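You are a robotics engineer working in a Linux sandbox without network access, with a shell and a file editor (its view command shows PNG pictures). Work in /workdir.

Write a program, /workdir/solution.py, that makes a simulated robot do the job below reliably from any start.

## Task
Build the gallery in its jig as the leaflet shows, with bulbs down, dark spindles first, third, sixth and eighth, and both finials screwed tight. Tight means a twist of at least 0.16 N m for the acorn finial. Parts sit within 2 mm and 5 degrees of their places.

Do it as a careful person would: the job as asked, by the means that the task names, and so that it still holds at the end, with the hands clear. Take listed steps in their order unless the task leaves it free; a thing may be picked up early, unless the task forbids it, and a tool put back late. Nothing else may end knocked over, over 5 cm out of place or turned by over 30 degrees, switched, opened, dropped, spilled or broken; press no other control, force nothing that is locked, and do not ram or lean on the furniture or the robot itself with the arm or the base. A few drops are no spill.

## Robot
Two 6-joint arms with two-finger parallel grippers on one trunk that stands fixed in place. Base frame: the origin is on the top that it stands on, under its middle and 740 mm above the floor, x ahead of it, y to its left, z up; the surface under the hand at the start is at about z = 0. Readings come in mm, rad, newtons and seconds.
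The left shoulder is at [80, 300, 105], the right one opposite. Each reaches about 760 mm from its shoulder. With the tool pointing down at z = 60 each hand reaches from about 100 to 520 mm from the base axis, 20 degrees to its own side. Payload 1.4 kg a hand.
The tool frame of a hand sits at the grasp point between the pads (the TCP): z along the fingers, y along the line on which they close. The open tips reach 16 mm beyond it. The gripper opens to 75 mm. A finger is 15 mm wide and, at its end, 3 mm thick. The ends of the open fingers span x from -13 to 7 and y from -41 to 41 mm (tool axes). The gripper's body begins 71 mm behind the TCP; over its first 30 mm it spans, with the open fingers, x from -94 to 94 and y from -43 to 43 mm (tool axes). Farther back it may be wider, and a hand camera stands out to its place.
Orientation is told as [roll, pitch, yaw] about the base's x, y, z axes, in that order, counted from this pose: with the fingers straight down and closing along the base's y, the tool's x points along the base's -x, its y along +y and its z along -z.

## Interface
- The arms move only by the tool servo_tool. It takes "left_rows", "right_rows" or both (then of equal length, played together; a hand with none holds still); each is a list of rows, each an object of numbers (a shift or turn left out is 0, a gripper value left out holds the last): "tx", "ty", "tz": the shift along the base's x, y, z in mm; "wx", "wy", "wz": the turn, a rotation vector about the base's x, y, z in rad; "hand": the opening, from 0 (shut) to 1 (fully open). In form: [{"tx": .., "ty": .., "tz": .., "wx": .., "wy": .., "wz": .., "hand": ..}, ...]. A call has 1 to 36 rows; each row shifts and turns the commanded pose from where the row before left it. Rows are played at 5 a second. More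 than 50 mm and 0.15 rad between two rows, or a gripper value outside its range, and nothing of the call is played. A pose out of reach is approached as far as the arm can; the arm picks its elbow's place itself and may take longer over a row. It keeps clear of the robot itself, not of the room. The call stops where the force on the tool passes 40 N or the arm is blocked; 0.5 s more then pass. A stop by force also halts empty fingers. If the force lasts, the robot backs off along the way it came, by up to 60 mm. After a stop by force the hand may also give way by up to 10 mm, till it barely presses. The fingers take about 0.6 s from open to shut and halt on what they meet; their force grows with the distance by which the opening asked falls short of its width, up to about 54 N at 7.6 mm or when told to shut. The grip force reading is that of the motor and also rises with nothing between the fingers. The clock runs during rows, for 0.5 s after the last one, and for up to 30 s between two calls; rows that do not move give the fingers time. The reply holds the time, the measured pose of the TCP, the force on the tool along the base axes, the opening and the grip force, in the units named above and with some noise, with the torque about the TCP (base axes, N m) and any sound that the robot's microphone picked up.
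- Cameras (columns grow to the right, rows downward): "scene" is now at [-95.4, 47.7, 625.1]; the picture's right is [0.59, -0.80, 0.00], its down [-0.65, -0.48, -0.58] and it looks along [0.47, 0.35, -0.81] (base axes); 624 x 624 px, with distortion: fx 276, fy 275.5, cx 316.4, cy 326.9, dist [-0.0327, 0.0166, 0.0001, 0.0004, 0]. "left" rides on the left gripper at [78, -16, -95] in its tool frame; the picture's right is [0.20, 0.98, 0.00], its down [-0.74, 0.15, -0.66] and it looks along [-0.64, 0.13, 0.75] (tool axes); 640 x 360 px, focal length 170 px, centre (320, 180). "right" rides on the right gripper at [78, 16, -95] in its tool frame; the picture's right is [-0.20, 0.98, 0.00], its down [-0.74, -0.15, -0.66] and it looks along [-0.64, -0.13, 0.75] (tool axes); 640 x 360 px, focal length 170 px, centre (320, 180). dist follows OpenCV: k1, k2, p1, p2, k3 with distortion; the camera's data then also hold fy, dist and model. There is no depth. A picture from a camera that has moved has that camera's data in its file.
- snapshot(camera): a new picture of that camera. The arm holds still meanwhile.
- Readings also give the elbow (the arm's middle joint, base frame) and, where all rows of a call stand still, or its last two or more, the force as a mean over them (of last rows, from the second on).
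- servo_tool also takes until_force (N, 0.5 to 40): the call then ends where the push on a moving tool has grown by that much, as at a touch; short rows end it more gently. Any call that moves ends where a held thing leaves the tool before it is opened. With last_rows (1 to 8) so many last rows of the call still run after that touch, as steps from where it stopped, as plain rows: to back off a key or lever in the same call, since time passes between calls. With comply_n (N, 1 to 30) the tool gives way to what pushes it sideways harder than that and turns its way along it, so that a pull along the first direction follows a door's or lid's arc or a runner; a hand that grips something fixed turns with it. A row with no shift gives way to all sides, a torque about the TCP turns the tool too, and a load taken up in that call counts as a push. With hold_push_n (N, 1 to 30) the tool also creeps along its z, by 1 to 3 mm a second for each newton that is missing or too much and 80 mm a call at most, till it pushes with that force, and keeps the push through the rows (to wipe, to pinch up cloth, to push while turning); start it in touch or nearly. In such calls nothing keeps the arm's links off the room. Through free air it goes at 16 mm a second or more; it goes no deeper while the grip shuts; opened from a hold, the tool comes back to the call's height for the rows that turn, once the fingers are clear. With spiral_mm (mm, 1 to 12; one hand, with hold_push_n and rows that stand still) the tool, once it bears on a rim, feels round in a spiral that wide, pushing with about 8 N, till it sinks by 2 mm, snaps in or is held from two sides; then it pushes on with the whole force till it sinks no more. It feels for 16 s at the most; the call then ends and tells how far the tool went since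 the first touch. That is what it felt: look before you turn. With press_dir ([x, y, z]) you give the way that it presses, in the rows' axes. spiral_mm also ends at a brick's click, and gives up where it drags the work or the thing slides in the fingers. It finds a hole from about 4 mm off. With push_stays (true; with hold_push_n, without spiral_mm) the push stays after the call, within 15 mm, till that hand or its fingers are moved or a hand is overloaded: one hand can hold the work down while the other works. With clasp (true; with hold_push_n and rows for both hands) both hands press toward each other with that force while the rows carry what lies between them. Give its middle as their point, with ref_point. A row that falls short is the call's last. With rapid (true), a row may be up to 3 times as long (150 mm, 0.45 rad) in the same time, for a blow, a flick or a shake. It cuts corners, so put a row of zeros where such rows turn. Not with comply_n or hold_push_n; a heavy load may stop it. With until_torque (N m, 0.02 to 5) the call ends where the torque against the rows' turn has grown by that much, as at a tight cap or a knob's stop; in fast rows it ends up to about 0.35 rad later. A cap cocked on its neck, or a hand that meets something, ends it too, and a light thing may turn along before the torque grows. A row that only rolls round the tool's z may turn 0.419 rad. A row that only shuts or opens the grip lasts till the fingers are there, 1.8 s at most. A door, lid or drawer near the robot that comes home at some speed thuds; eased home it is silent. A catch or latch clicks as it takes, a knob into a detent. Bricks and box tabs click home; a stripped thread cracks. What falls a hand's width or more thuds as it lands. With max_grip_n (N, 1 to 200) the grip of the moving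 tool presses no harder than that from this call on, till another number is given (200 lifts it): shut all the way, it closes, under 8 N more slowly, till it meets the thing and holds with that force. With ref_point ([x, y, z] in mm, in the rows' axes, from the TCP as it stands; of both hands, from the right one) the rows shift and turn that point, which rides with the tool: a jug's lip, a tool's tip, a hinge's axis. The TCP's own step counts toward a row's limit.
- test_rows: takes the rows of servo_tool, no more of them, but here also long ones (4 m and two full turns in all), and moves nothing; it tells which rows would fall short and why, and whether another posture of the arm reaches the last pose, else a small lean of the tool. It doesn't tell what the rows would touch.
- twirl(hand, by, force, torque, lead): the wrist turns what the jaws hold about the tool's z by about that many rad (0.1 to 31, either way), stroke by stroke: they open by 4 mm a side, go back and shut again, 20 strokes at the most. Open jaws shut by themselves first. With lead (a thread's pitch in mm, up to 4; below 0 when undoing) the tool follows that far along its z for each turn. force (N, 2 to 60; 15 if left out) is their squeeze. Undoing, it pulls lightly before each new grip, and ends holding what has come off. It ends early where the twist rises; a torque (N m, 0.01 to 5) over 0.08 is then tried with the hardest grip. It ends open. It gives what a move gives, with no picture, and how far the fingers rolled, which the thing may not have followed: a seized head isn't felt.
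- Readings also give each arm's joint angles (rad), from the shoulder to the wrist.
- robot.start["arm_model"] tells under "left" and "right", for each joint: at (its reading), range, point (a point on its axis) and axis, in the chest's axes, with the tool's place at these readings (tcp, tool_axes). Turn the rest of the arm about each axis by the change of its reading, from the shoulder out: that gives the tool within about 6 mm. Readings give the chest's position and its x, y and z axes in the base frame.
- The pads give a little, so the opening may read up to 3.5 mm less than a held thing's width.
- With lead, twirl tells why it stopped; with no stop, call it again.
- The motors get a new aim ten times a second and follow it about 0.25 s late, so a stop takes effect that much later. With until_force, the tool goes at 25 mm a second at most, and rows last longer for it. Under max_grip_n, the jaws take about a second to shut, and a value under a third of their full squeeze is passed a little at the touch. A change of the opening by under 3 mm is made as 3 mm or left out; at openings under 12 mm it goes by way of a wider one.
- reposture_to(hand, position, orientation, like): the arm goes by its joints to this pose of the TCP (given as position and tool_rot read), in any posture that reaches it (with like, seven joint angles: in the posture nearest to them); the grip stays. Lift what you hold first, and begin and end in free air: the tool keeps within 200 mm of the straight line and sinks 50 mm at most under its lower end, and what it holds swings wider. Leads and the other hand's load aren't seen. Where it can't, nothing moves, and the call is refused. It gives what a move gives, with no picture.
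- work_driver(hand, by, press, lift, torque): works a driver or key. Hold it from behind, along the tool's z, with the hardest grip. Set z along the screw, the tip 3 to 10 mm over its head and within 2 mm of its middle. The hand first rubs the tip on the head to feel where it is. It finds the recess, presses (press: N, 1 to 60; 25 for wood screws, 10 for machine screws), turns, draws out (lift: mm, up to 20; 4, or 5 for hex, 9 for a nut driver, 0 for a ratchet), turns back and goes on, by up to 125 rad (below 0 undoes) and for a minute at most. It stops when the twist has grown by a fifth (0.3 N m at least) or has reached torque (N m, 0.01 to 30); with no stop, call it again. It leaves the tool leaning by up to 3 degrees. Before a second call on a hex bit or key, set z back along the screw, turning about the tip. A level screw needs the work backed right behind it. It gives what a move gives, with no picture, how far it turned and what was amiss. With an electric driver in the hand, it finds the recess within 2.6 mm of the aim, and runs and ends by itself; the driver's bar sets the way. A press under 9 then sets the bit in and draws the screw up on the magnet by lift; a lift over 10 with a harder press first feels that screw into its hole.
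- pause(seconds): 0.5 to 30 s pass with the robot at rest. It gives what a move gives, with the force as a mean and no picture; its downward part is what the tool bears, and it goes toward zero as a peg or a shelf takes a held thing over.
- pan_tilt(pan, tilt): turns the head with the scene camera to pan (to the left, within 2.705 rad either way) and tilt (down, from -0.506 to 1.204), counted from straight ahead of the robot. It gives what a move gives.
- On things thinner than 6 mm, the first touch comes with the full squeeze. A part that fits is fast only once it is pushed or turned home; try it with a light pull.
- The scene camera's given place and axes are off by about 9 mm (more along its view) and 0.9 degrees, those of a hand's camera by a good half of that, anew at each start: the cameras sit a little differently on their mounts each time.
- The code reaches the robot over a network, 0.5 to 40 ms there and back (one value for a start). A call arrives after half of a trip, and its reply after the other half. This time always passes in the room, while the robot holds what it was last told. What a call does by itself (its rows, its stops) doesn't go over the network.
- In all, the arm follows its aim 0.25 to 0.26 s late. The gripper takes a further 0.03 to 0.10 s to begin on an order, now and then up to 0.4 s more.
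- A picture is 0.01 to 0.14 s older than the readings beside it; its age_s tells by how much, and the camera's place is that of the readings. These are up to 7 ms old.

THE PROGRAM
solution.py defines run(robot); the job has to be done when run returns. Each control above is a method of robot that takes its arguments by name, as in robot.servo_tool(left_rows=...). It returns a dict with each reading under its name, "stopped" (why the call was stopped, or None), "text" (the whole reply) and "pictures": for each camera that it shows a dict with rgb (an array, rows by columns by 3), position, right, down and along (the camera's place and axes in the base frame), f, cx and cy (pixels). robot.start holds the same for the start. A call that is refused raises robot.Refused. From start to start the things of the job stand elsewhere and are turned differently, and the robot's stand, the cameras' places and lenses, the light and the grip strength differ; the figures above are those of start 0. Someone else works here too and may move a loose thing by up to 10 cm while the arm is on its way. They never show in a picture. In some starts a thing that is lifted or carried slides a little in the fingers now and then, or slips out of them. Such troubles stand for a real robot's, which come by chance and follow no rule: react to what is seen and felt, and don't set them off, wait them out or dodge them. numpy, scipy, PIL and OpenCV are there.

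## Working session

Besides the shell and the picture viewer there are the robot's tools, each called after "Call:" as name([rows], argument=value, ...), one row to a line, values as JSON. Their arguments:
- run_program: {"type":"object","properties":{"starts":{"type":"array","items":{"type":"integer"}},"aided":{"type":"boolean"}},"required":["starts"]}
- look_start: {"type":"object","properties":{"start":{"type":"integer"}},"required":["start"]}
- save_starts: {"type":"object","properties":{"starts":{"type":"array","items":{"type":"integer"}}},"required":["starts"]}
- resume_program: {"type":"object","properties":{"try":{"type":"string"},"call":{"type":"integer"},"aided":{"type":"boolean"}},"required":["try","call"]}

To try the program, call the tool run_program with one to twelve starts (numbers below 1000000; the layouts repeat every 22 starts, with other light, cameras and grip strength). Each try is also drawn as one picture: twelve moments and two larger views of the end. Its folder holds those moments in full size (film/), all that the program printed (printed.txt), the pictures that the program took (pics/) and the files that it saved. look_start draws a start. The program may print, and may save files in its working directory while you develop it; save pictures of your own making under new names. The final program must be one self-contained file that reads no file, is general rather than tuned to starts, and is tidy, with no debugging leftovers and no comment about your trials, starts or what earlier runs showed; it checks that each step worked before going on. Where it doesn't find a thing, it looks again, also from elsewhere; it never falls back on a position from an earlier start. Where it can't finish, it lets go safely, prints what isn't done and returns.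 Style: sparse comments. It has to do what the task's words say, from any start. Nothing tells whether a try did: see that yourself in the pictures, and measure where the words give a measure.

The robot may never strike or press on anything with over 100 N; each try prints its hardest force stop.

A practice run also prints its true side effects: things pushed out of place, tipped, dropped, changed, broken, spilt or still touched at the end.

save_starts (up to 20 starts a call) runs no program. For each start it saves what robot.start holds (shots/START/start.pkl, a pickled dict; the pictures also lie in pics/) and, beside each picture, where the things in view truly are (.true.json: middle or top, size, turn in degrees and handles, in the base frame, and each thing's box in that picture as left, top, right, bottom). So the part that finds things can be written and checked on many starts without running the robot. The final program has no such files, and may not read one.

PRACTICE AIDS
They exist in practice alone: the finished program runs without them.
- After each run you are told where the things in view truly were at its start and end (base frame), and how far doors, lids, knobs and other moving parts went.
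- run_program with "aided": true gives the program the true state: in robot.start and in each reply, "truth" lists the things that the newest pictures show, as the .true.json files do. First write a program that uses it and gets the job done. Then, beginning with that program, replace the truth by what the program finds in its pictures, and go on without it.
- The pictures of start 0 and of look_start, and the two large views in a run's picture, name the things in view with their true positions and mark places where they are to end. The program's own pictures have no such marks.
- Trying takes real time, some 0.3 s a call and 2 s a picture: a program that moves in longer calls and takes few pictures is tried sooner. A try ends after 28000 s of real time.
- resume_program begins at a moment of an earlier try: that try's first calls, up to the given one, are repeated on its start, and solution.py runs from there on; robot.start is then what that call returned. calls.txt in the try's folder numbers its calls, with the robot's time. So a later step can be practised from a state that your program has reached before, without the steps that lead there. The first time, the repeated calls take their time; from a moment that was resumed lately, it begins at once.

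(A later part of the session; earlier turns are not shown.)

Call:
run_program(starts=[100,101,102,103,104,105,106,107,108,109])

```text
start 100: the program ran to its end; ended at 1251 s after 994 calls; force stops 0; side effects: none; picture: runs/036_start100/film.png
truly, at the start (base frame, mm): gallery jig middle [332.0, 115.0, 18.0], turned 165.0 degrees; gallery foot rail middle [318.0, 340.0, 62.0], turned -2.0 degrees; gallery top rail middle [321.0, 415.0, 17.0], turned -2.0 degrees; end post middle [249.0, 571.0, 39.0], turned 53.0 degrees; end post middle [330.0, 553.0, 39.0], turned 100.0 degrees; dark spindle middle [232.0, -139.0, 51.0], turned -90.0 degrees; dark spindle middle [287.0, -139.0, 51.0], turned -90.0 degrees; dark spindle middle [342.0, -139.0, 51.0], turned -90.0 degrees; dark spindle middle [397.0, -140.0, 51.0], turned -90.0 degrees; pale spindle middle [232.0, -214.0, 51.0], turned -90.0 degrees; pale spindle middle [287.0, -214.0, 51.0], turned -90.0 degrees; pale spindle middle [342.0, -214.0, 51.0], turned -90.0 degrees; pale spindle middle [397.0, -215.0, 51.0], turned -90.0 degrees; acorn finial middle [401.0, 538.0, 25.0], turned -28.0 degrees; acorn finial middle [484.0, 482.0, 25.0], turned 90.0 degrees; right gallery parts board middle [332.0, -214.0, 11.0], turned -90.0 degrees
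truly, at the end (base frame, mm): gallery jig middle [332.0, 115.0, 18.0], turned 165.0 degrees; gallery foot rail middle [332.0, 115.0, 79.0], turned -15.0 degrees; gallery top rail middle [331.0, 116.0, 114.0], turned -15.0 degrees; end post middle [454.0, 82.0, 76.0], turned -37.0 degrees; end post middle [209.0, 149.0, 76.0], turned 21.0 degrees; dark spindle middle [426.0, 90.0, 76.0], turned -62.0 degrees; dark spindle middle [372.0, 104.0, 76.0], turned -57.0 degrees; dark spindle middle [291.0, 126.0, 76.0], turned -71.0 degrees; dark spindle middle [237.0, 141.0, 76.0], turned -133.0 degrees; pale spindle middle [399.0, 97.0, 76.0], turned -45.0 degrees; pale spindle middle [345.0, 112.0, 76.0], turned -73.0 degrees; pale spindle middle [318.0, 119.0, 76.0], turned -72.0 degrees; pale spindle middle [264.0, 133.0, 76.0], turned -90.0 degrees; acorn finial middle [454.0, 82.0, 138.0], turned 110.0 degrees; acorn finial middle [209.0, 148.0, 138.0], turned -123.0 degrees; left gallery parts board middle [321.0, 435.0, 5.0], turned -92.0 degrees
done 14 t 1250.7

start 101: the program ran to its end; ended at 1144 s after 831 calls; force stops 0; side effects: none; picture: runs/036_start101/film.png
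truly, at the start (base frame, mm): gallery jig middle [335.0, 330.0, 18.0], turned -90.0 degrees; gallery foot rail middle [335.0, 550.0, 62.0], turned 0.0 degrees; gallery top rail middle [384.0, 638.0, 17.0], turned 177.0 degrees; end post middle [245.0, 750.0, 39.0], turned 179.0 degrees; end post middle [347.0, 697.0, 39.0], turned -173.0 degrees; dark spindle middle [235.0, 90.0, 51.0], turned -90.0 degrees; dark spindle middle [290.0, 90.0, 51.0], turned -90.0 degrees; dark spindle middle [345.0, 90.0, 51.0], turned -90.0 degrees; dark spindle middle [400.0, 90.0, 51.0], turned -90.0 degrees; pale spindle middle [235.0, 15.0, 51.0], turned -90.0 degrees; pale spindle middle [290.0, 15.0, 51.0], turned -90.0 degrees; pale spindle middle [345.0, 15.0, 51.0], turned -90.0 degrees; pale spindle middle [400.0, 15.0, 51.0], turned -90.0 degrees; acorn finial middle [439.0, 734.0, 25.0], turned 87.0 degrees; acorn finial middle [490.0, 764.0, 25.0], turned 111.0 degrees; gallery leaflet middle [625.0, 330.0, 133.0], turned -90.0 degrees
truly, at the end (base frame, mm): gallery jig middle [335.0, 330.0, 18.0], turned -90.0 degrees; gallery foot rail middle [335.0, 330.0, 79.0], turned 90.0 degrees; gallery top rail middle [335.0, 330.0, 114.0], turned -90.0 degrees; end post middle [335.0, 203.0, 76.0], turned 51.0 degrees; end post middle [335.0, 457.0, 76.0], turned -179.0 degrees; dark spindle middle [335.0, 428.0, 76.0], turned -75.0 degrees; dark spindle middle [335.0, 372.0, 76.0], turned -45.0 degrees; dark spindle middle [335.0, 288.0, 76.0], turned -60.0 degrees; dark spindle middle [335.0, 232.0, 76.0], turned -61.0 degrees; pale spindle middle [335.0, 400.0, 76.0], turned 59.0 degrees; pale spindle middle [335.0, 344.0, 76.0], turned -45.0 degrees; pale spindle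 middle [335.0, 316.0, 76.0], turned -46.0 degrees; pale spindle middle [335.0, 260.0, 76.0], turned -45.0 degrees; acorn finial middle [335.0, 457.0, 138.0], turned -78.0 degrees; acorn finial middle [335.0, 203.0, 138.0], turned -100.0 degrees; left gallery parts board middle [335.0, 645.0, 5.0], turned -90.0 degrees
truly, parts that move: vice jaw slides from 0 (shut) to 80 (open) mm: -0 at the start, -0 to -0 on the way, -0 at the end; vice screw bar turns from 0 (shut) to 200 (open) degrees: -0 at the start, -0 to -0 on the way, -0 at the end
done 14 t 1143.6

start 102: the program ran to its end; ended at 1736 s after 1499 calls; force stops 0; side effects: none; picture: runs/036_start102/film.png
truly, at the start (base frame, mm): gallery jig middle [335.0, 330.0, 18.0], turned -90.0 degrees; gallery foot rail middle [335.0, 550.0, 62.0], turned 0.0 degrees; gallery top rail middle [335.0, 625.0, 17.0], turned 0.0 degrees; end post middle [174.0, 711.0, 39.0], turned 82.0 degrees; end post middle [491.0, 787.0, 39.0], turned -168.0 degrees; dark spindle middle [235.0, 90.0, 51.0], turned -90.0 degrees; dark spindle middle [290.0, 90.0, 51.0], turned -90.0 degrees; dark spindle middle [345.0, 90.0, 51.0], turned -90.0 degrees; dark spindle middle [400.0, 90.0, 51.0], turned -90.0 degrees; pale spindle middle [235.0, 15.0, 51.0], turned -90.0 degrees; pale spindle middle [290.0, 15.0, 51.0], turned -90.0 degrees; pale spindle middle [345.0, 15.0, 51.0], turned -90.0 degrees; pale spindle middle [400.0, 15.0, 51.0], turned -90.0 degrees; acorn finial middle [396.0, 764.0, 25.0], turned 38.0 degrees; acorn finial middle [490.0, 724.0, 25.0], turned 14.0 degrees; gallery leaflet middle [630.0, 370.0, 133.0], turned -89.0 degrees
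truly, at the end (base frame, mm): gallery jig middle [335.0, 330.0, 18.0], turned -90.0 degrees; gallery foot rail middle [335.0, 330.0, 79.0], turned 90.0 degrees; gallery top rail middle [335.0, 330.0, 114.0], turned 90.0 degrees; end post middle [335.0, 456.0, 76.0], turned 75.0 degrees; end post middle [335.0, 202.0, 76.0], turned 80.0 degrees; dark spindle middle [335.0, 427.0, 76.0], turned 37.0 degrees; dark spindle middle [335.0, 372.0, 76.0], turned -41.0 degrees; dark spindle middle [335.0, 287.0, 76.0], turned -66.0 degrees; dark spindle middle [335.0, 232.0, 76.0], turned -71.0 degrees; pale spindle middle [335.0, 400.0, 76.0], turned -44.0 degrees; pale spindle middle [335.0, 344.0, 76.0], turned -35.0 degrees; pale spindle middle [335.0, 316.0, 76.0], turned -36.0 degrees; pale spindle middle [335.0, 260.0, 76.0], turned -55.0 degrees; acorn finial middle [335.0, 457.0, 138.0], turned -133.0 degrees; acorn finial middle [335.0, 203.0, 138.0], turned -177.0 degrees; left gallery parts board middle [335.0, 645.0, 5.0], turned -90.0 degrees
truly, parts that move: vice jaw slides from 0 (shut) to 80 (open) mm: -0 at the start, -0 to -0 on the way, -0 at the end; vice screw bar turns from 0 (shut) to 200 (open) degrees: -0 at the start, -0 to -0 on the way, -0 at the end
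done 14 t 1736.4

start 103: the program ran to its end; ended at 1231 s after 896 calls; force stops 0; side effects: none; picture: runs/036_start103/film.png
truly, at the start (base frame, mm): gallery jig middle [235.0, 330.0, 18.0], turned -90.0 degrees; gallery foot rail middle [235.0, 550.0, 62.0], turned 0.0 degrees; gallery top rail middle [235.0, 625.0, 17.0], turned 0.0 degrees; end post middle [108.0, 757.0, 39.0], turned -57.0 degrees; end post middle [255.0, 779.0, 39.0], turned 115.0 degrees; dark spindle middle [135.0, 90.0, 51.0], turned -90.0 degrees; dark spindle middle [190.0, 90.0, 51.0], turned -90.0 degrees; dark spindle middle [245.0, 90.0, 51.0], turned -90.0 degrees; dark spindle middle [300.0, 90.0, 51.0], turned -90.0 degrees; pale spindle middle [135.0, 15.0, 51.0], turned -90.0 degrees; pale spindle middle [190.0, 15.0, 51.0], turned -90.0 degrees; pale spindle middle [245.0, 15.0, 51.0], turned -90.0 degrees; pale spindle middle [300.0, 15.0, 51.0], turned -90.0 degrees; acorn finial middle [321.0, 753.0, 25.0], turned 107.0 degrees; acorn finial middle [351.0, 672.0, 25.0], turned -36.0 degrees; gallery leaflet middle [522.0, 406.0, 133.0], turned -93.0 degrees
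truly, at the end (base frame, mm): gallery jig middle [235.0, 330.0, 18.0], turned -90.0 degrees; gallery foot rail middle [235.0, 330.0, 79.0], turned 90.0 degrees; gallery top rail middle [235.0, 330.0, 114.0], turned 90.0 degrees; end post middle [235.0, 458.0, 76.0], turned -59.0 degrees; end post middle [235.0, 204.0, 76.0], turned -7.0 degrees; dark spindle middle [235.0, 428.0, 76.0], turned 60.0 degrees; dark spindle middle [235.0, 372.0, 76.0], turned -15.0 degrees; dark spindle middle [235.0, 288.0, 76.0], turned -45.0 degrees; dark spindle middle [235.0, 232.0, 76.0], turned -45.0 degrees; pale spindle middle [235.0, 400.0, 76.0], turned 60.0 degrees; pale spindle middle [235.0, 344.0, 76.0], turned -29.0 degrees; pale spindle middle [235.0, 316.0, 76.0], turned -30.0 degrees; pale spindle middle [235.0, 260.0, 76.0], turned -44.0 degrees; acorn finial middle [235.0, 203.0, 138.0], turned -119.0 degrees; acorn finial middle [235.0, 457.0, 138.0], turned 171.0 degrees; left gallery parts board middle [235.0, 645.0, 5.0], turned -90.0 degrees
truly, parts that move: vice jaw slides from 0 (shut) to 80 (open) mm: -0 at the start, -0 to -0 on the way, -0 at the end
done 14 t 1230.6

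start 104: the program ran to its end; ended at 1243 s after 910 calls; force stops 0; side effects: none; picture: runs/036_start104/film.png
truly, at the start (base frame, mm): gallery jig middle [235.0, 330.0, 18.0], turned -90.0 degrees; gallery foot rail middle [235.0, 550.0, 62.0], turned 0.0 degrees; gallery top rail middle [235.0, 625.0, 17.0], turned 0.0 degrees; end post middle [144.0, 730.0, 39.0], turned 103.0 degrees; end post middle [268.0, 759.0, 39.0], turned 178.0 degrees; dark spindle middle [138.0, 88.0, 51.0], turned -91.0 degrees; dark spindle middle [193.0, 87.0, 51.0], turned -91.0 degrees; dark spindle middle [248.0, 86.0, 51.0], turned -91.0 degrees; dark spindle middle [303.0, 85.0, 51.0], turned -91.0 degrees; pale spindle middle [137.0, 13.0, 51.0], turned -91.0 degrees; pale spindle middle [192.0, 12.0, 51.0], turned -91.0 degrees; pale spindle middle [247.0, 11.0, 51.0], turned -91.0 degrees; pale spindle middle [302.0, 10.0, 51.0], turned -91.0 degrees; acorn finial middle [414.0, 761.0, 20.0], turned -112.0 degrees; acorn finial middle [342.0, 682.0, 25.0], turned 50.0 degrees; gallery leaflet middle [531.0, 260.0, 133.0], turned -90.0 degrees
truly, at the end (base frame, mm): gallery jig middle [235.0, 330.0, 18.0], turned -90.0 degrees; gallery foot rail middle [235.0, 330.0, 79.0], turned 90.0 degrees; gallery top rail middle [235.0, 330.0, 114.0], turned 90.0 degrees; end post middle [236.0, 456.0, 76.0], turned 100.0 degrees; end post middle [235.0, 203.0, 76.0], turned 55.0 degrees; dark spindle middle [235.0, 428.0, 76.0], turned 60.0 degrees; dark spindle middle [235.0, 372.0, 76.0], turned -30.0 degrees; dark spindle middle [235.0, 288.0, 76.0], turned -42.0 degrees; dark spindle middle [235.0, 232.0, 76.0], turned -67.0 degrees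; pale spindle middle [235.0, 400.0, 76.0], turned 47.0 degrees; pale spindle middle [235.0, 344.0, 76.0], turned -15.0 degrees; pale spindle middle [235.0, 316.0, 76.0], turned -41.0 degrees; pale spindle middle [235.0, 260.0, 76.0], turned -47.0 degrees; acorn finial middle [235.0, 203.0, 138.0], turned 38.0 degrees; acorn finial middle [235.0, 457.0, 138.0], turned -105.0 degrees; left gallery parts board middle [235.0, 645.0, 5.0], turned -90.0 degrees
truly, parts that move: vice jaw slides from 0 (shut) to 80 (open) mm: -0 at the start, -0 to -0 on the way, -0 at the end
done 14 t 1243.1

start 105: the program ran to its end; ended at 1281 s after 980 calls; force stops 0; side effects: none; picture: runs/036_start105/film.png
truly, at the start (base frame, mm): gallery jig middle [404.0, 97.0, 18.0], turned -1.0 degrees; gallery foot rail middle [353.0, 299.0, 62.0], turned 1.0 degrees; gallery top rail middle [417.0, 538.0, 17.0], turned -172.0 degrees; end post middle [210.0, 523.0, 39.0], turned -174.0 degrees; end post middle [417.0, 373.0, 39.0], turned 31.0 degrees; dark spindle middle [284.0, -167.0, 51.0], turned -87.0 degrees; dark spindle middle [339.0, -164.0, 51.0], turned -87.0 degrees; dark spindle middle [394.0, -162.0, 51.0], turned -87.0 degrees; dark spindle middle [449.0, -159.0, 51.0], turned -87.0 degrees; pale spindle middle [288.0, -242.0, 51.0], turned -87.0 degrees; pale spindle middle [343.0, -239.0, 51.0], turned -87.0 degrees; pale spindle middle [398.0, -237.0, 51.0], turned -87.0 degrees; pale spindle middle [453.0, -234.0, 51.0], turned -87.0 degrees; acorn finial middle [463.0, 355.0, 25.0], turned 93.0 degrees; acorn finial middle [496.0, 425.0, 25.0], turned 160.0 degrees; right gallery parts board middle [388.0, -237.0, 11.0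], turned -87.0 degrees
truly, at the end (base frame, mm): gallery jig middle [404.0, 97.0, 18.0], turned -1.0 degrees; gallery foot rail middle [404.0, 97.0, 79.0], turned -1.0 degrees; gallery top rail middle [403.0, 97.0, 114.0], turned 179.0 degrees; end post middle [277.0, 100.0, 76.0], turned 98.0 degrees; end post middle [530.0, 95.0, 76.0], turned 34.0 degrees; dark spindle middle [502.0, 95.0, 76.0], turned -59.0 degrees; dark spindle middle [446.0, 96.0, 76.0], turned -65.0 degrees; dark spindle middle [362.0, 98.0, 76.0], turned -56.0 degrees; pale spindle middle [474.0, 96.0, 76.0], turned -46.0 degrees; pale spindle middle [418.0, 97.0, 76.0], turned -60.0 degrees; pale spindle middle [390.0, 97.0, 76.0], turned -65.0 degrees; acorn finial middle [531.0, 95.0, 138.0], turned -86.0 degrees; acorn finial middle [277.0, 99.0, 138.0], turned -43.0 degrees; left gallery parts board middle [352.0, 394.0, 5.0], turned -89.0 degrees
done 14 t 1280.5

start 106: the program ran to its end; ended at 1442 s after 920 calls; force stops 0; side effects: none; picture: runs/036_start106/film.png
truly, at the start (base frame, mm): gallery jig middle [235.0, 330.0, 18.0], turned -90.0 degrees; gallery foot rail middle [235.0, 550.0, 62.0], turned 0.0 degrees; gallery top rail middle [282.0, 747.0, 17.0], turned -91.0 degrees; end post middle [117.0, 659.0, 39.0], turned 43.0 degrees; end post middle [432.0, 603.0, 11.0], turned 84.0 degrees; dark spindle middle [130.0, 75.0, 51.0], turned -87.0 degrees; dark spindle middle [185.0, 78.0, 51.0], turned -87.0 degrees; dark spindle middle [240.0, 81.0, 51.0], turned -87.0 degrees; dark spindle middle [295.0, 84.0, 51.0], turned -87.0 degrees; pale spindle middle [134.0, 0.0, 51.0], turned -87.0 degrees; pale spindle middle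 [189.0, 3.0, 51.0], turned -87.0 degrees; pale spindle middle [244.0, 6.0, 51.0], turned -87.0 degrees; pale spindle middle [299.0, 9.0, 51.0], turned -87.0 degrees; acorn finial middle [370.0, 713.0, 25.0], turned 120.0 degrees; acorn finial middle [359.0, 771.0, 25.0], turned 45.0 degrees; gallery leaflet middle [522.0, 330.0, 133.0], turned -90.0 degrees
truly, at the end (base frame, mm): gallery jig middle [235.0, 330.0, 18.0], turned -90.0 degrees; gallery foot rail middle [235.0, 330.0, 79.0], turned 90.0 degrees; gallery top rail middle [235.0, 330.0, 114.0], turned -90.0 degrees; end post middle [235.0, 203.0, 76.0], turned 67.0 degrees; dark spindle middle [235.0, 372.0, 76.0], turned 62.0 degrees; dark spindle middle [235.0, 288.0, 76.0], turned -30.0 degrees; dark spindle middle [235.0, 232.0, 76.0], turned -62.0 degrees; pale spindle middle [235.0, 400.0, 76.0], turned 74.0 degrees; pale spindle middle [235.0, 344.0, 76.0], turned -15.0 degrees; pale spindle middle [235.0, 316.0, 76.0], turned -76.0 degrees; pale spindle middle [235.0, 260.0, 76.0], turned -74.0 degrees; acorn finial middle [235.0, 457.0, 138.0], turned -32.0 degrees; acorn finial middle [235.0, 203.0, 138.0], turned 149.0 degrees; left gallery parts board middle [235.0, 645.0, 5.0], turned -90.0 degrees; gallery leaflet middle [522.0, 330.0, 133.0], turned -90.0 degrees
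truly, parts that move: vice jaw slides from 0 (shut) to 80 (open) mm: -0 at the start, -0 to -0 on the way, -0 at the end
done 14 t 1441.5

start 107: the program ran to its end; ended at 1184 s after 842 calls; force stops 0; side effects: none; picture: runs/036_start107/film.png
truly, at the start (base frame, mm): gallery jig middle [235.0, 330.0, 18.0], turned -90.0 degrees; gallery foot rail middle [235.0, 550.0, 62.0], turned 0.0 degrees; gallery top rail middle [235.0, 625.0, 17.0], turned 0.0 degrees; end post middle [139.0, 788.0, 39.0], turned -108.0 degrees; end post middle [478.0, 666.0, 30.0], turned -27.0 degrees; dark spindle middle [135.0, 90.0, 51.0], turned -90.0 degrees; dark spindle middle [190.0, 90.0, 51.0], turned -90.0 degrees; dark spindle middle [245.0, 90.0, 51.0], turned -90.0 degrees; dark spindle middle [300.0, 90.0, 51.0], turned -90.0 degrees; pale spindle middle [135.0, 15.0, 51.0], turned -90.0 degrees; pale spindle middle [190.0, 15.0, 51.0], turned -90.0 degrees; pale spindle middle [245.0, 15.0, 51.0], turned -90.0 degrees; pale spindle middle [300.0, 15.0, 51.0], turned -90.0 degrees; acorn finial middle [352.0, 691.0, 25.0], turned -177.0 degrees; acorn finial middle [381.0, 745.0, 25.0], turned 27.0 degrees; gallery leaflet middle [517.0, 387.0, 133.0], turned -91.0 degrees
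truly, at the end (base frame, mm): gallery jig middle [235.0, 330.0, 18.0], turned -90.0 degrees; gallery foot rail middle [235.0, 330.0, 79.0], turned 90.0 degrees; gallery top rail middle [234.0, 331.0, 114.0], turned 90.0 degrees; end post middle [235.0, 457.0, 76.0], turned -115.0 degrees; end post middle [234.0, 204.0, 76.0], turned -140.0 degrees; dark spindle middle [235.0, 428.0, 76.0], turned 76.0 degrees; dark spindle middle [235.0, 372.0, 76.0], turned -28.0 degrees; dark spindle middle [235.0, 288.0, 76.0], turned -45.0 degrees; dark spindle middle [235.0, 232.0, 76.0], turned -57.0 degrees; pale spindle middle [235.0, 400.0, 76.0], turned 78.0 degrees; pale spindle middle [235.0, 344.0, 76.0], turned -33.0 degrees; pale spindle middle [235.0, 316.0, 76.0], turned -32.0 degrees; pale spindle middle [235.0, 261.0, 76.0], turned -46.0 degrees; acorn finial middle [235.0, 457.0, 138.0], turned 31.0 degrees; acorn finial middle [235.0, 203.0, 138.0], turned 148.0 degrees; left gallery parts board middle [235.0, 645.0, 5.0], turned -90.0 degrees
truly, parts that move: vice jaw slides from 0 (shut) to 80 (open) mm: -0 at the start, -0 to -0 on the way, -0 at the end
done 14 t 1183.9

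start 108: the program ran to its end; ended at 1375 s after 1059 calls; force stops 0; side effects: none; picture: runs/036_start108/film.png
truly, at the start (base frame, mm): gallery jig middle [235.0, 330.0, 18.0], turned -90.0 degrees; gallery foot rail middle [235.0, 550.0, 62.0], turned 0.0 degrees; gallery top rail middle [235.0, 625.0, 17.0], turned 0.0 degrees; end post middle [24.0, 743.0, 30.0], turned -114.0 degrees; end post middle [271.0, 775.0, 39.0], turned 160.0 degrees; dark spindle middle [130.0, 79.0, 51.0], turned -88.0 degrees; dark spindle middle [185.0, 81.0, 51.0], turned -88.0 degrees; dark spindle middle [240.0, 82.0, 51.0], turned -88.0 degrees; dark spindle middle [295.0, 84.0, 51.0], turned -88.0 degrees; pale spindle middle [132.0, 4.0, 51.0], turned -88.0 degrees; pale spindle middle [187.0, 6.0, 51.0], turned -88.0 degrees; pale spindle middle [242.0, 7.0, 51.0], turned -88.0 degrees; pale spindle middle [297.0, 9.0, 51.0], turned -88.0 degrees; acorn finial middle [391.0, 812.0, 14.0], turned 0.0 degrees; acorn finial middle [392.0, 724.0, 25.0], turned -143.0 degrees; gallery leaflet middle [524.0, 251.0, 133.0], turned -91.0 degrees
truly, at the end (base frame, mm): gallery jig middle [235.0, 330.0, 18.0], turned -90.0 degrees; gallery foot rail middle [235.0, 330.0, 79.0], turned 90.0 degrees; gallery top rail middle [235.0, 330.0, 114.0], turned 90.0 degrees; end post middle [235.0, 457.0, 76.0], turned -126.0 degrees; end post middle [235.0, 204.0, 76.0], turned 51.0 degrees; dark spindle middle [235.0, 428.0, 76.0], turned 76.0 degrees; dark spindle middle [235.0, 372.0, 76.0], turned -30.0 degrees; dark spindle middle [235.0, 288.0, 76.0], turned -75.0 degrees; dark spindle middle [235.0, 232.0, 76.0], turned -44.0 degrees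; pale spindle middle [235.0, 400.0, 76.0], turned 61.0 degrees; pale spindle middle [235.0, 344.0, 76.0], turned -15.0 degrees; pale spindle middle [235.0, 317.0, 76.0], turned -30.0 degrees; pale spindle middle [235.0, 261.0, 76.0], turned -30.0 degrees; acorn finial middle [235.0, 203.0, 138.0], turned -122.0 degrees; acorn finial middle [235.0, 457.0, 138.0], turned 52.0 degrees; left gallery parts board middle [235.0, 645.0, 5.0], turned -90.0 degrees
truly, parts that move: vice jaw slides from 0 (shut) to 80 (open) mm: -0 at the start, -0 to -0 on the way, -0 at the end
done 14 t 1375.2

start 109: the program ran to its end; ended at 1137 s after 817 calls; force stops 0; side effects: none; picture: runs/036_start109/film.png
truly, at the start (base frame, mm): gallery jig middle [335.0, 330.0, 18.0], turned -90.0 degrees; gallery foot rail middle [335.0, 550.0, 62.0], turned 0.0 degrees; gallery top rail middle [335.0, 625.0, 17.0], turned 0.0 degrees; end post middle [203.0, 697.0, 39.0], turned 126.0 degrees; end post middle [355.0, 776.0, 39.0], turned 34.0 degrees; dark spindle middle [234.0, 89.0, 51.0], turned -91.0 degrees; dark spindle middle [289.0, 88.0, 51.0], turned -91.0 degrees; dark spindle middle [344.0, 88.0, 51.0], turned -91.0 degrees; dark spindle middle [399.0, 87.0, 51.0], turned -91.0 degrees; pale spindle middle [234.0, 14.0, 51.0], turned -91.0 degrees; pale spindle middle [289.0, 13.0, 51.0], turned -91.0 degrees; pale spindle middle [344.0, 13.0, 51.0], turned -91.0 degrees; pale spindle middle [399.0, 12.0, 51.0], turned -91.0 degrees; acorn finial middle [411.0, 686.0, 25.0], turned -107.0 degrees; acorn finial middle [452.0, 782.0, 25.0], turned -101.0 degrees; gallery leaflet middle [625.0, 342.0, 133.0], turned -88.0 degrees
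truly, at the end (base frame, mm): gallery jig middle [335.0, 330.0, 18.0], turned -90.0 degrees; gallery foot rail middle [335.0, 330.0, 79.0], turned 90.0 degrees; gallery top rail middle [335.0, 330.0, 114.0], turned 90.0 degrees; end post middle [336.0, 457.0, 76.0], turned 144.0 degrees; end post middle [334.0, 203.0, 76.0], turned -97.0 degrees; dark spindle middle [335.0, 428.0, 76.0], turned 44.0 degrees; dark spindle middle [335.0, 372.0, 76.0], turned -46.0 degrees; dark spindle middle [335.0, 288.0, 76.0], turned -61.0 degrees; dark spindle middle [335.0, 232.0, 76.0], turned -60.0 degrees; pale spindle middle [335.0, 400.0, 76.0], turned -15.0 degrees; pale spindle middle [335.0, 344.0, 76.0], turned -45.0 degrees; pale spindle middle [335.0, 316.0, 76.0], turned -45.0 degrees; pale spindle middle [335.0, 260.0, 76.0], turned -45.0 degrees; acorn finial middle [335.0, 457.0, 138.0], turned 86.0 degrees; acorn finial middle [335.0, 203.0, 138.0], turned 41.0 degrees; left gallery parts board middle [335.0, 645.0, 5.0], turned -90.0 degrees
truly, parts that move: vice jaw slides from 0 (shut) to 80 (open) mm: -0 at the start, -0 to -0 on the way, -0 at the end; vice screw bar turns from 0 (shut) to 200 (open) degrees: -0 at the start, -0 to -0 on the way, -0 at the end
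done 14 t 1136.7
```

```bash
cd /workdir; python dev/brief.py 036
```

```text
== 036_start100
 survey  call 55 t 191 fo t10 p7 l7 m91; sp t30 p6 l5 m93; sp t40 p4 l5 m77; sp t30 p4 l5 m93; sp t40 p4 l5 m98; sp t40 p6 l5 m89; sp t30 p4 l5 m80; sp t50 p5 l6 m95; sp t40 p4 l5 m93; po t30 p22 l6 m78; po t20 p21 l6 m79; INSPECT n11 max 1.0 0.5 to t20 p7 l5 m61;
 fi t30
  ! Trying again: the finial does not go in.
 p29 l19 m85; left tilt 30 span 2.25 tw 0.33 0.29 0.43 0.39
 fi t20 p6 l8 m88; left tilt 0 span 4.05 tw 0.11 0.26 0.33 0.36 INSPECT n14 max 1.0 0.9
== 036_start101
 survey  call 52 t 168 fo t0 p6 l7 m95; sp t0 p4 l5 m91; sp t10 p4 l5 m92; sp t10 p5 l5 m96; sp t10 p4 l5 m90; sp t20 p4 l5 m90; sp t10 p4 l5 m94; sp t20 p4 l5 m92; sp t30 p4 l5 m91; po t20 p31 l19 LEFT 76.5 m89; po t20 p23 l10 m84; INSPECT n11 max 0.7 0.9 to t10 p7 l5 m79;
 fi t30 p3 l5 m91; left tilt 0 span 4.20 tw 0.24 0.24 0.33 0.39
 fi t40 p3 l5 m86; left tilt 0 span 4.20 tw 0.22 0.26 0.38 0.43 INSPECT n14 max 0.7 1.0
== 036_start102
 survey  call 53 t 163 fo t10 p4 l6 m91; sp t10 p5 l5 m95; sp t10 p4 l5 m92; sp t20 p4 l5 m95; sp t20 p4 l5 m90; sp t20 p5 l6 m97; sp t20 p4 l5 m93; sp t20 p4 l5 m92; sp t30 p4 l5 m95; po t20 p22 l7 m86; po t50 p26 l6 LEFT 1.4 m67; INSPECT n11 max 0.4 1.4 to t10 p8 l5 m84;
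 fi t40 p13 l11 m96; left tilt 10 span 3.00 tw 0.22 0.19 0.30 0.42
 fi t40
  ! Trying again: the finial does not go in.
  ! Trying again: the finial does not go in.
 p38 l30 m99;
 fi t20
  ! Trying again: the finial does not go in.
  ! Trying again: the finial does not go in.
 p33 l32 LEFT 1.6 m92;
 fi t40 p4 l5 m92; left tilt 10 span 2.85 tw 0.33 0.28 0.34 0.44 INSPECT n14 max 1.0 1.2
== 036_start103
 survey  call 55 t 176 fo t0 p4 l6 m97; sp t20 p4 l5 m93; sp t20 p5 l6 m87; sp t20 p4 l5 m96; sp t20 p4 l5 m94; sp t20 p4 l5 m89; sp t20 p4 l5 m95; sp t20 p4 l5 m96; sp t30 p4 l5 m97; po t30 p17 l5 m84; po t30 p17 l5 m68; INSPECT n11 max 0.5 0.7 to t10 p9 l5 m91;
 fi t20 p4 l6 m92; left tilt 10 span 2.40 tw 0.13 0.25 0.26 0.40
 fi t30
  ! VERIFY finial False 0.03
  ! Trying again: the finial is not where it was.
 fi t20 p3 l5 m91; left tilt 10 span 2.25 tw 0.23 0.24 0.38 0.44 INSPECT n14 max 0.9 1.1
== 036_start104
 survey  call 56 t 181 fo t0 p4 l6 m96; sp t20 p4 l5 m97; sp t20 p4 l5 m88; sp t20 p5 l5 m95; sp t20 p4 l5 m93; sp t20 p4 l5 m91; sp t20 p4 l5 m93; sp t20 p4 l5 m91; sp t30 p4 l5 m93; po t30 p19 l5 m91; po t30 p18 l6 m68; INSPECT n11 max 0.6 0.5 to t10
  ! VERIFY top rail False 0.00
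  ! Trying again: the top rail is not where it was.
 to t0 p7 l5 m88;
 fi t20 p3 l5 m91; left tilt 10 span 2.40 tw 0.27 0.27 0.33 0.37
 fi~ t50 p9 l7 m85; left tilt 10 span 2.25 tw 0.19 0.25 0.38 0.41 INSPECT n14 max 0.9 1.1
== 036_start105
 survey  call 51 t 166 fo t10 p13 l9 LEFT 3.0 m93; sp t40 p4 l5 m92; sp t40 p6 l6 m88; sp t40 p6 l5 m87; sp t50 p8 l5 m90; sp t50 p10 l6 m85; sp t40 p6 l5 m92; spR t30 p4 l5 m86; spR t30 p4 l5 m90; po t40 p15 l5 m82; po t20 p26 l8 m83; INSPECT n11 max 1.2 0.9 to t20 p6 l5 m93;
 fi t30 p7 l6 m83; left tilt 40 span 1.95 tw 0.30 0.22 0.37 0.42
 fi t20 p12 l13 m92; left tilt 0 span 4.05 tw 0.25 0.28 0.37 0.40 INSPECT n14 max 0.7 1.4
== 036_start106
 survey  call 120 t 384 fo t0 p9 l9 LEFT 3.5 m98; sp t20 p4 l5 m92; sp t10 p4 l5 m88; sp t10 p4 l5 m89; sp t10 p4 l5 m84; sp t10 p4 l5 m81; sp t10 p4 l5 m90; sp t10 p4 l5 m96; sp t20 p4 l5 m91; po t20 p18 l5 m87; po~ t-60 STOP p3 l4 m84; po t20
  ! VERIFY post True 0.72
 p16 l7 m72;
  ! VERIFY spindle True 0.86
 INSPECT n11 max 0.9 0.8 to t20 p6 l5 m89;
 fi t30 p4 l6 m90; left tilt 0 span 4.20 tw 0.14 0.12 0.35 0.38
 fi t30 p3 l5 m96; left tilt 0 span 3.75 tw 0.27 0.33 0.31 0.38
  ! VERIFY spindle True 0.76
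  ! VERIFY spindle True 0.80
  ! VERIFY spindle True 0.82
  ! VERIFY post True 0.77
  ! VERIFY post True 0.00
 INSPECT n14 max 0.9 0.7
== 036_start107
 survey  call 50 t 160 fo t0 p5 l6 m96; sp t20 p4 l5 m92; sp t10 p4 l5 m84; sp t10 p4 l5 m93; sp t10 p5 l5 m91; sp t10 p4 l5 m91; sp t10 p4 l5 m90; sp t20 p4 l5 m91; sp t20 p5 l5 m97; po t30 p18 l5 m86; po t30 p27 l5 m74; INSPECT n11 max 0.7 0.7 to t0 p8 l5 m87;
 fi t20 p6 l8 m93; left tilt 0 span 3.90 tw 0.08 0.24 0.32 0.39
 fi t30 p3 l5 m95; left tilt 10 span 2.70 tw 0.29 0.36 0.30 0.49 INSPECT n14 max 0.9 1.1
== 036_start108
 survey  call 48 t 152 fo t0 p5 l6 m96; sp t20 p4 l5 m90; sp t20 p4 l5 m85; sp t20 p4 l5 m92; sp t10 p4 l5 m91; sp t10 p4 l5 m88; sp t10 p4 l5 m95; sp t20 p4 l5 m87; sp t30 p4 l5 m90; po t30 p22 l7 m86; po t30 p24 l5 m70; INSPECT n11 max 0.6 0.7 to t10 p7 l5 m82;
 fi t30 p5 l7 m96; left tilt 0 span 3.15 tw 0.13 0.27 0.36 0.40
 fi~ t130 STOP p2 l4 m82;
 fi~R t70
  ! Trying again: the finial does not go in.
 p49 l21 m89; left tilt 10 span 2.70 tw 0.23 0.25 0.32 0.38 INSPECT n14 max 1.1 0.6
== 036_start109
 survey  call 50 t 162 fo t10 p4 l6 m98; sp t10 p4 l5 m91; sp t20 p4 l5 m91; sp t10 p5 l6 m94; sp t20 p4 l5 m93; sp t20 p6 l6 m89; sp t20 p4 l5 m96; sp t20 p4 l5 m89; sp t30 p4 l5 m94; po t30 p19 l6 m87; po t40 p18 l6 m82; INSPECT n11 max 0.9 0.8 to t10
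  ! VERIFY top rail True 0.74
 p7 l6 m74;
 fi t30 p3 l5 m95; left tilt 10 span 2.70 tw 0.25 0.20 0.28 0.41
 fi t40 p5 l5 m92; left tilt 10 span 2.85 tw 0.16 0.08 0.38 0.43 INSPECT n14 max 0.9 1.0
```

```bash
cd /workdir; f=runs/036_start102/log.txt; n=$(grep -n "^PLAN finial" $f | sed -n 2p | cut -d: -f1); sed -n "$n,$((n+34))p" $f | cut -c1-200; echo; f=runs/036_start101/log.txt; n=$(grep -n "^PLAN post" $f | sed -n 1p | cut -d: -f1); sed -n "$n,$((n+52))p" $f | cut -c1-130
```

```text
PLAN finial [486. 731.  26.] lean 1 left tilt 40 cost 0.7 z [ 0.49  0.44 -0.75] yz 0.00 direct 0.0s
  look 108 [704] t920 [ 0.1  0.1 -0.1  0.4 -0.2 -0.1] fi90 bo79 
  look 109 [707] t922 [ 0.5 -0.3  0.5  0.6 -1.3 -1. ] fi91 bo92 
  look 110 [716] t934 [-0.1 -0.6  0.  -0.9 -0.8 -2.3] fo82 to69 po59 *fi90 st95 sp79 sp89 sp79 sp87 sp96 sp92 sp94 le64 [-0.1 -0.2 -0.4 -1.2  1.8  1. ]
  look 111 [718] t935 [ 0.2  0.5  0.1  0.  -1.2  3.6] fo65 to77 po52 *fi93 st94 sp85 sp86 sp90 sp95 sp92 sp96 le57 [ 0.2 -0.  -0.2 -0.1  3.1  0. ]
    press [726] to z 142.5 miss [  2.6   1.2   3.9   8.5 -10.4  -2.6] F [-1.  1.  8.] w 26.5
  look 112 [729] t944 [ 0.1  0.1 -0.2  0.4  0.2  0.7] fo59 to81 po64 *fi86 st96 sp77 sp85 sp82 sp97 sp91 sp92 sp92 le54 [ 0.1 -0.  -0.1 -0.6 -1.   0.5]
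    press [734] to z 144.1 miss [ 0.9  3.3  2.4 16.6 -2.7  3.2] F [ 0. -0.  7.] w 26.5
    press [735] to z 141.6 miss [  3.5   3.3   4.7  14.6 -21.3   7.5] F [-3.  3.  8.] w 26.5
  look 113 [738] t951 [ 0.3 -0.3 -0.1 -0.1 -1.  -3.7] fo82 to76 po75 *fi95 st95 sp96 sp76 sp98 sp92 sp92 sp94 le50 [ 0.2 -0.  -0.  -0.5 -3.7  0.4]
    press [746] to z 141.5 miss [  8.2  -3.4   9.1 -13.8 -42.6  -0.9] F [-1. -0.  9.] w 26.5
  look 114 [749] t960 [ 0.1 -0.1 -0.4 -0.3  0.6 -0.6] fo58 to81 po66 *fi95 st97 sp55 sp89 sp86 sp99 sp93 sp95 sp94 le52 [-0.   0.  -0.2 -0.8 -1.1  0.7]
    press [757] to z 146.9 miss [-2.1  3.4 -0.2 16.5 12.6  4.6] F [2. 0. 5.] w 26.2
    press [758] to z 144.4 miss [ 0.9  3.4  2.3 11.9 -8.   5. ] F [0. 2. 5.] w 26.2
    press [759] to z 141.9 miss [  4.6   3.5   4.8  11.7 -25.3  12.8] F [-0.  3.  8.] w 26.2
  look 115 [762] t970 [-0.1  0.4  0.3  0.  -1.2  0.5] fo91 to72 po74 *fi90 st95 sp75 sp76 sp86 sp93 sp95 sp93 le55 [ 0.3  0.  -0.1 -0.3 -5.7  0.3]
    press [770] to z 140.5 miss [  8.7  -2.1   9.4  -8.1 -50.3  -6.6] F [-1.  1. 10.] w 26.2
  look 116 [773] t978 [-0.   0.2  0.2  0.3 -1.1  0.2] ji82 fo71 to80 po74 *fi82 st93 sp79 sp87 sp83 sp90 sp92 sp94 sp94 le48 [-0.1  0.  -0.3 -0.1  8.6  0.1]
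    press [781] to z 140.0 miss [ 12.9   0.7  10.6  11.2 -64.3   7.8] F [0. 1. 9.] w 26.2
  look 117 [784] t987 [ 0.1  0.5 -0.2  0.4 -1.9  3. ] fo69 to60 po69 *fi81 st91 sp84 sp83 sp93 sp92 sp94 sp96 le55 [ 0.2 -0.  -0.1  0.3  6.  -0.3]
    press [792] to z 140.0 miss [ 12.2   0.1  10.8   0.1 -60.    2. ] F [-2.  0. 10.] w 26.2
  look 118 [795] t996 [-0.  -0.2  0.2 -1.2 -0.8 -2.5] fo77 to78 po67 *fi94 st93 sp76 sp79 sp94 sp91 sp94 sp94 le54 [ 0.3  0.  -0.2  0.   5.2 -0. ]
    press [803] to z 140.0 miss [ 11.4  -4.3  10.7 -25.7 -51.    1.4] F [-1.  1.  8.] w 26.2
  look 119 [806] t1004 [ 0.3 -0.3 -0.2 -0.9  0.9  1.7] fo74 to80 po68 *fi83 st97 sp78 sp89 sp82 sp91 sp93 sp92 sp94 le52 [ 0.   0.   0.2 -0.7  0.6  0.6]
    press [814] to z 147.6 miss [-2.4  5.3 -0.3 29.  13.9  3.6] F [-2.  2.  6.] w 26.0
    press [815] to z 145.1 miss [ 1.1  6.4  1.8 37.6 -5.   4.8] F [-2.  2.  9.] w 26.0
  look 120 [818] t1014 [-0.5  0.3  0.1  2.7  2.  -2.6] fo93 to73 po67 *fi94 st97 sp85 sp71 sp93 sp89 sp91 sp93 le59 [ 0.2  0.   0.1 -1.  -5.5  1. ]
    press [826] to z 140.3 miss [  9.9  -3.4   9.5 -15.7 -48.   -0.5] F [-1. -1. 10.] w 26.0
  look 121 [829] t1023 [ 0.5  0.   0.  -2.9 -2.   1.5] ji94 fo70 to78 po70 *fi92 st98 sp85 sp85 sp85 sp98 sp92 sp95 sp93 le59 [-0.1 -0.  -0.3  0.4  7.5 -0.5]
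    press [837] to z 140.0 miss [ 11.1   2.5  10.4  13.7 -53.9  10.5] F [2. 0. 4.] w 26.0
    press [838] to z 137.5 miss [ 13.7   2.1   9.3  16.5 -63.6   6.6] F [1. 4. 4.] w 26.0
    press [839] to z 135.0 miss [ 14.3   2.1  11.4  17.2 -76.    1.7] F [ 1.  1. 10.] w 26.0
  look 122 [842] t1034 [-0.4  0.5 -0.2 -1.  -1.4  2.6] fo66 to46 po74 *fi83 st94 sp64 sp84 sp79 sp80 sp92 sp88 le57 [ 0.1 -0.   0.1 -0.9 -1.5  0.8]
    press [850] to z 140.1 miss [ 11.9  -0.5  10.8   0.4 -61.8   5.1] F [-2.  2. 10.] w 26.0
Trying again: the finial does not go in.

PLAN post [329. 700.  39.] lean 0 left tilt 20 cost 0.2 z [ 0.2   0.28 -0.94] yz 0.00 direct 0.1s
  look 60 [306] t460 [-0.5  0.8 -0.5  0.1  0.5  1.5] to84 po87 po86 fi94 fi98 bo87 
  look 61 [309] t462 [ 0.7 -0.5 -0.2 -0.9  0.2 -1.8] to81 po82 po84 fi98 fi98 bo85 
  look 62 [317] t471 [ 0.2  0.1 -0.2 -0.1  0.6  0.9] ji96 fo95 to86 po98 *po75 fi92 sp87 sp72 le56 bo100 [-0.  -0.3  0.3  4.1 -6.3
  also 62 [317] t471 [ 0.3  0.1 -0.3 -0.1  0.6  1. ] ji94 fo95 to86 po98 *po72 fi91 sp87 sp73 le56 bo100 [ 0.  0. -0.  0.  0.  0.]
  also 62 [317] t471 [ 0.2  0.1 -0.2 -0.1  0.6  0.9] ji96 fo95 to86 po98 *po76 fi92 sp87 sp72 le56 bo100 [ -0.2  -0.3   0.4   4.  
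  also 62 [317] t471 [ 0.3  0.1 -0.2 -0.1  0.6  0.9] ji96 fo95 to86 po98 *po73 fi93 sp87 sp73 le56 bo100 [-0.3 -0.3  0.7  5.1 -5.3
  look 63 [319] t473 [-0.2  0.4  0.   0.6  0.2  0.5] ji96 fo93 to89 po97 *po72 fi90 sp87 sp78 le65 bo100 [-0.  -0.1  0.   0.9 -0.6
  also 63 [319] t473 [-0.2  0.4  0.   0.6  0.2  0.4] ji96 fo93 to89 po97 *po75 fi90 sp87 sp78 le65 bo100 [-0.1 -0.   0.2  0.4  0.4
  also 63 [319] t473 [-0.2  0.4  0.   0.6  0.2  0.4] ji96 fo93 to89 po97 *po73 fi90 sp87 sp78 le65 bo100 [-0.1 -0.1  0.   0.7 -2.1
  also 63 [319] t473 [-0.2  0.4  0.   0.6  0.2  0.4] ji96 fo93 to88 po97 *po74 fi90 sp87 sp78 le65 bo100 [-0.1 -0.   0.3  0.7  2. 
    press [324] to z 190.3 miss [-0.8 -1.9  2.4  0.8  0.7 -7.9] F [-1. -1.  7.] w 22.8
  look 64 [327] t480 [ 0.4 -0.1 -0.1 -0.2 -0.4 -0.6] ji98 fo96 to90 po98 *po75 fi89 sp90 sp75 le68 bo98 [ 0.  -0.   0.   0.5  0.3 
    press [332] to z 190.1 miss [-0.1  0.1 -0.6 -3.3 -0.5  1.5] F [3. 2. 3.] w 22.8
    press [333] to z 184.0 miss [-0.1  0.5  0.6 -3.4 -0.5  1.7] F [2. 1. 1.] w 22.8
    press [334] to z 179.1 miss [-0.4  0.4  3.4  0.6 -5.7  2.6] F [ 2. -0.  9.] w 22.8
    press [335] to z 185.0 miss [ 0.1  0.5  0.1 -0.6 -4.3  1.1] F [-3. -2. -2.] w 22.8
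  look 65 [336] t487 [-0.1  0.2  0.2  1.2 -0.3  0.3] ji96 fo99 to92 po99 *po72 fi97 sp85 sp71 le74 bo99 [-0.   0.  -0.  -0.3  0.2 
  also 65 [336] t487 [-0.1  0.2  0.2  1.2 -0.2  0.3] ji97 fo98 to92 po99 *po71 fi97 sp85 sp71 le74 bo100 [-0.  0.  0.  0. -0. -0.]
  also 65 [336] t487 [-0.1  0.2  0.2  1.2 -0.2  0.3] ji97 fo98 to92 po99 *po71 fi97 sp85 sp71 le74 bo100 [-0.  0.  0.  0. -0.  0.]
  also 65 [336] t487 [-0.1  0.2  0.2  1.1 -0.3  0.4] ji97 fo99 to90 po99 *po72 fi97 sp82 sp71 le74 bo99 [ 0.   0.  -0.4 -0.5 -6.5 
    press [337] to z 179.7 miss [ 0.  -0.3  3.   3.3 -5.3  0.4] F [ 2.  1. 10.] w 22.8
    press [338] to z 185.2 miss [ 0.6  0.2  0.1  1.5 -2.5 -0.8] F [-3. -0. -3.] w 22.8
  look 66 [339] t490 [ 0.1  0.4 -0.1  0.3  0.1  0.8] ji97 fo96 to89 po99 *po73 fi95 sp90 sp70 le71 bo97 [-0.   0.  -0.  -0.5 -0.8 
  also 66 [339] t490 [ 0.1  0.4 -0.1  0.3  0.1  0.8] ji97 fo96 to89 po99 *po71 fi95 sp88 sp70 le71 bo97 [-0. -0.  0.  0. -0.  0.]
  also 66 [339] t490 [ 0.1  0.4 -0.1  0.3  0.1  0.8] ji97 fo96 to89 po99 *po71 fi95 sp88 sp70 le71 bo97 [-0. -0.  0.  0. -0. -0.]
  also 66 [339] t490 [ 0.1  0.4 -0.1  0.3  0.1  0.8] ji97 fo96 to89 po99 *po72 fi95 sp88 sp70 le71 bo97 [-0. -0.  0.  0. -0.  0.]
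    press [340] to z 179.9 miss [ 0.2  0.1  2.7  4.1 -3.   0.4] F [2. 1. 8.] w 22.8
    press [341] to z 185.1 miss [ 1.2 -0.1  0.4  2.5 -2.2 -0. ] F [-3. -1. -3.] w 22.8
  look 67 [342] t493 [-0.   0.2  0.   0.   0.   0.2] ji95 fo98 to89 po100 *po71 fi95 sp86 sp73 le71 bo99 [ 0.   0.  -0.  -0.7 -0.4
  also 67 [342] t493 [-0.   0.2  0.   0.  -0.   0.2] ji95 fo98 to89 po100 *po72 fi95 sp86 sp73 le71 bo99 [ 0.   0.  -0.1 -0.5 -2.4
  also 67 [342] t493 [-0.   0.2  0.   0.   0.   0.2] ji95 fo99 to89 po100 *po71 fi95 sp86 sp75 le71 bo99 [-0. -0.  0.  0. -0. -0.]
  also 67 [342] t493 [-0.   0.2  0.   0.  -0.   0.2] ji95 fo98 to89 po100 *po72 fi95 sp86 sp71 le71 bo99 [ 0.1  0.  -0.4 -0.7 -7. 
    press [343] to z 179.7 miss [-0.4  1.2  3.2  5.8 -4.7 -0.7] F [2. 2. 8.] w 22.8
    press [344] to z 185.5 miss [ 0.1  0.6 -0.   6.1 -2.8 -2.2] F [-3.  0. -3.] w 22.8
  look 68 [345] t496 [-0.   0.   0.1 -0.1 -0.2  0.4] ji98 fo98 to91 po100 *po71 fi91 sp83 sp74 le74 bo98 [ 0.   0.  -0.  -0.4 -0.1
  also 68 [345] t496 [-0.   0.   0.1 -0.1 -0.2  0.4] ji98 fo98 to91 po100 *po71 fi91 sp83 sp74 le74 bo98 [ 0.   0.  -0.1 -0.3 -2. 
  also 68 [345] t496 [-0.   0.   0.1 -0.1 -0.1  0.4] ji98 fo98 to92 po100 *po71 fi91 sp83 sp75 le74 bo98 [-0.  0. -0.  0. -0. -0.]
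  also 68 [345] t496 [-0.   0.   0.1 -0.1 -0.1  0.4] ji98 fo98 to92 po100 *po72 fi91 sp83 sp75 le74 bo98 [-0.  0. -0. -0.  0.  0.]
    press [346] to z 179.9 miss [-1.1 -0.3  3.1  4.4 -0.2  1.8] F [1. 0. 9.] w 22.8
    press [347] to z 185.5 miss [ 0.3 -0.7 -0.1  4.4 -0.3 -1. ] F [-3. -2. -3.] w 22.8
  look 69 [348] t500 [-0.1 -0.1 -0.  -0.2  0.6 -0.9] ji96 fo95 to92 po96 *po72 fi89 sp81 sp68 le74 bo98 [ 0.   0.  -0.  -0.4  0.2 
  also 69 [348] t500 [-0.1 -0.1 -0.  -0.2  0.6 -0.9] ji96 fo93 to91 po96 *po69 fi89 sp81 sp68 le74 bo96 [-0.  0. -0.  0. -0. -0.]
  also 69 [348] t500 [-0.1 -0.1 -0.  -0.2  0.6 -0.9] ji96 fo95 to92 po96 *po72 fi89 sp81 sp68 le74 bo98 [ 0.   0.  -0.  -0.3 -0.2 
  also 69 [348] t500 [-0.1 -0.1 -0.  -0.2  0.6 -0.9] ji96 fo93 to91 po96 *po70 fi89 sp81 sp68 le74 bo96 [-0.  0. -0.  0. -0. -0.]
    press [349] to z 179.7 miss [ 0.9 -0.1  3.3  5.  -2.5 -0.9] F [0. 0. 8.] w 22.8
    press [350] to z 185.5 miss [ 1.5  0.5  0.4  4.1 -2.3 -1. ] F [-3. -2. -4.] w 22.8
  look 70 [351] t503 [ 0.1 -0.2 -0.1 -0.3  0.2 -0.6] ji93 fo98 to86 po99 *po71 fi91 sp82 sp70 le74 bo96 [-0.   0.  -0.  -0.1 -0.2 
  also 70 [351] t503 [ 0.1 -0.2 -0.1 -0.3  0.2 -0.6] ji93 fo98 to88 po99 *po71 fi91 sp82 sp70 le74 bo96 [ 0.  0. -0.  0.  0. -0.]
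  also 70 [351] t503 [ 0.1 -0.2 -0.1 -0.3  0.2 -0.6] ji93 fo98 to88 po99 *po71 fi91 sp82 sp70 le74 bo96 [ 0.  0. -0.  0. -0. -0.]
  also 70 [351] t503 [ 0.1 -0.2 -0.1 -0.3  0.2 -0.6] ji93 fo98 to88 po99 *po72 fi91 sp82 sp70 le74 bo96 [ 0.  0. -0.  0.  0. -0.]
    press [352] to z 180.3 miss [-0.8  0.4  2.8  2.2  1.9 -2.7] F [1. 1. 6.] w 22.8
    press [353] to z 177.8 miss [-1.5  0.4  4.6  7.8 -2.6 -7.3] F [-3. -1. 11.] w 22.8
```

```bash
cat /tmp/t8.py
```

```text
exec(open('/workdir/dev/replay.py').read())
run=sys.argv[1]; tiles=[]
for k in map(int,sys.argv[2:]):
    J,v=state(run,k); J.study(v); a=J.active; t=a.held
    c=v.project(carry(t.place,[(0,0,0)]))[0][0].round().astype(int)
    S=7; x0,y0=c[0]-34,c[1]-36
    im=cv2.resize(v.rgb[y0:y0+70,x0:x0+68],None,fx=S,fy=S,interpolation=cv2.INTER_CUBIC); im=np.clip(im.astype(float)*1.2,0,255).astype(np.uint8); raw=im.copy()
    for o,col in ((t,(0,255,0)),(J.foot,(255,0,0)),(J.top,(0,255,255))):
        e=Edges.of(v,o.shape,o.place,[(x.shape,x.place) for x in J.world.things if x is not o])
        if len(e):
            for p in e.pixels: cv2.circle(im,tuple((((p-[x0,y0])+.5)*S-.5).round().astype(int).tolist()),2,col,-1)
    tiles.append(np.vstack([raw,im]))
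Image.fromarray(np.hstack(tiles)).save('/tmp/m.png')
```

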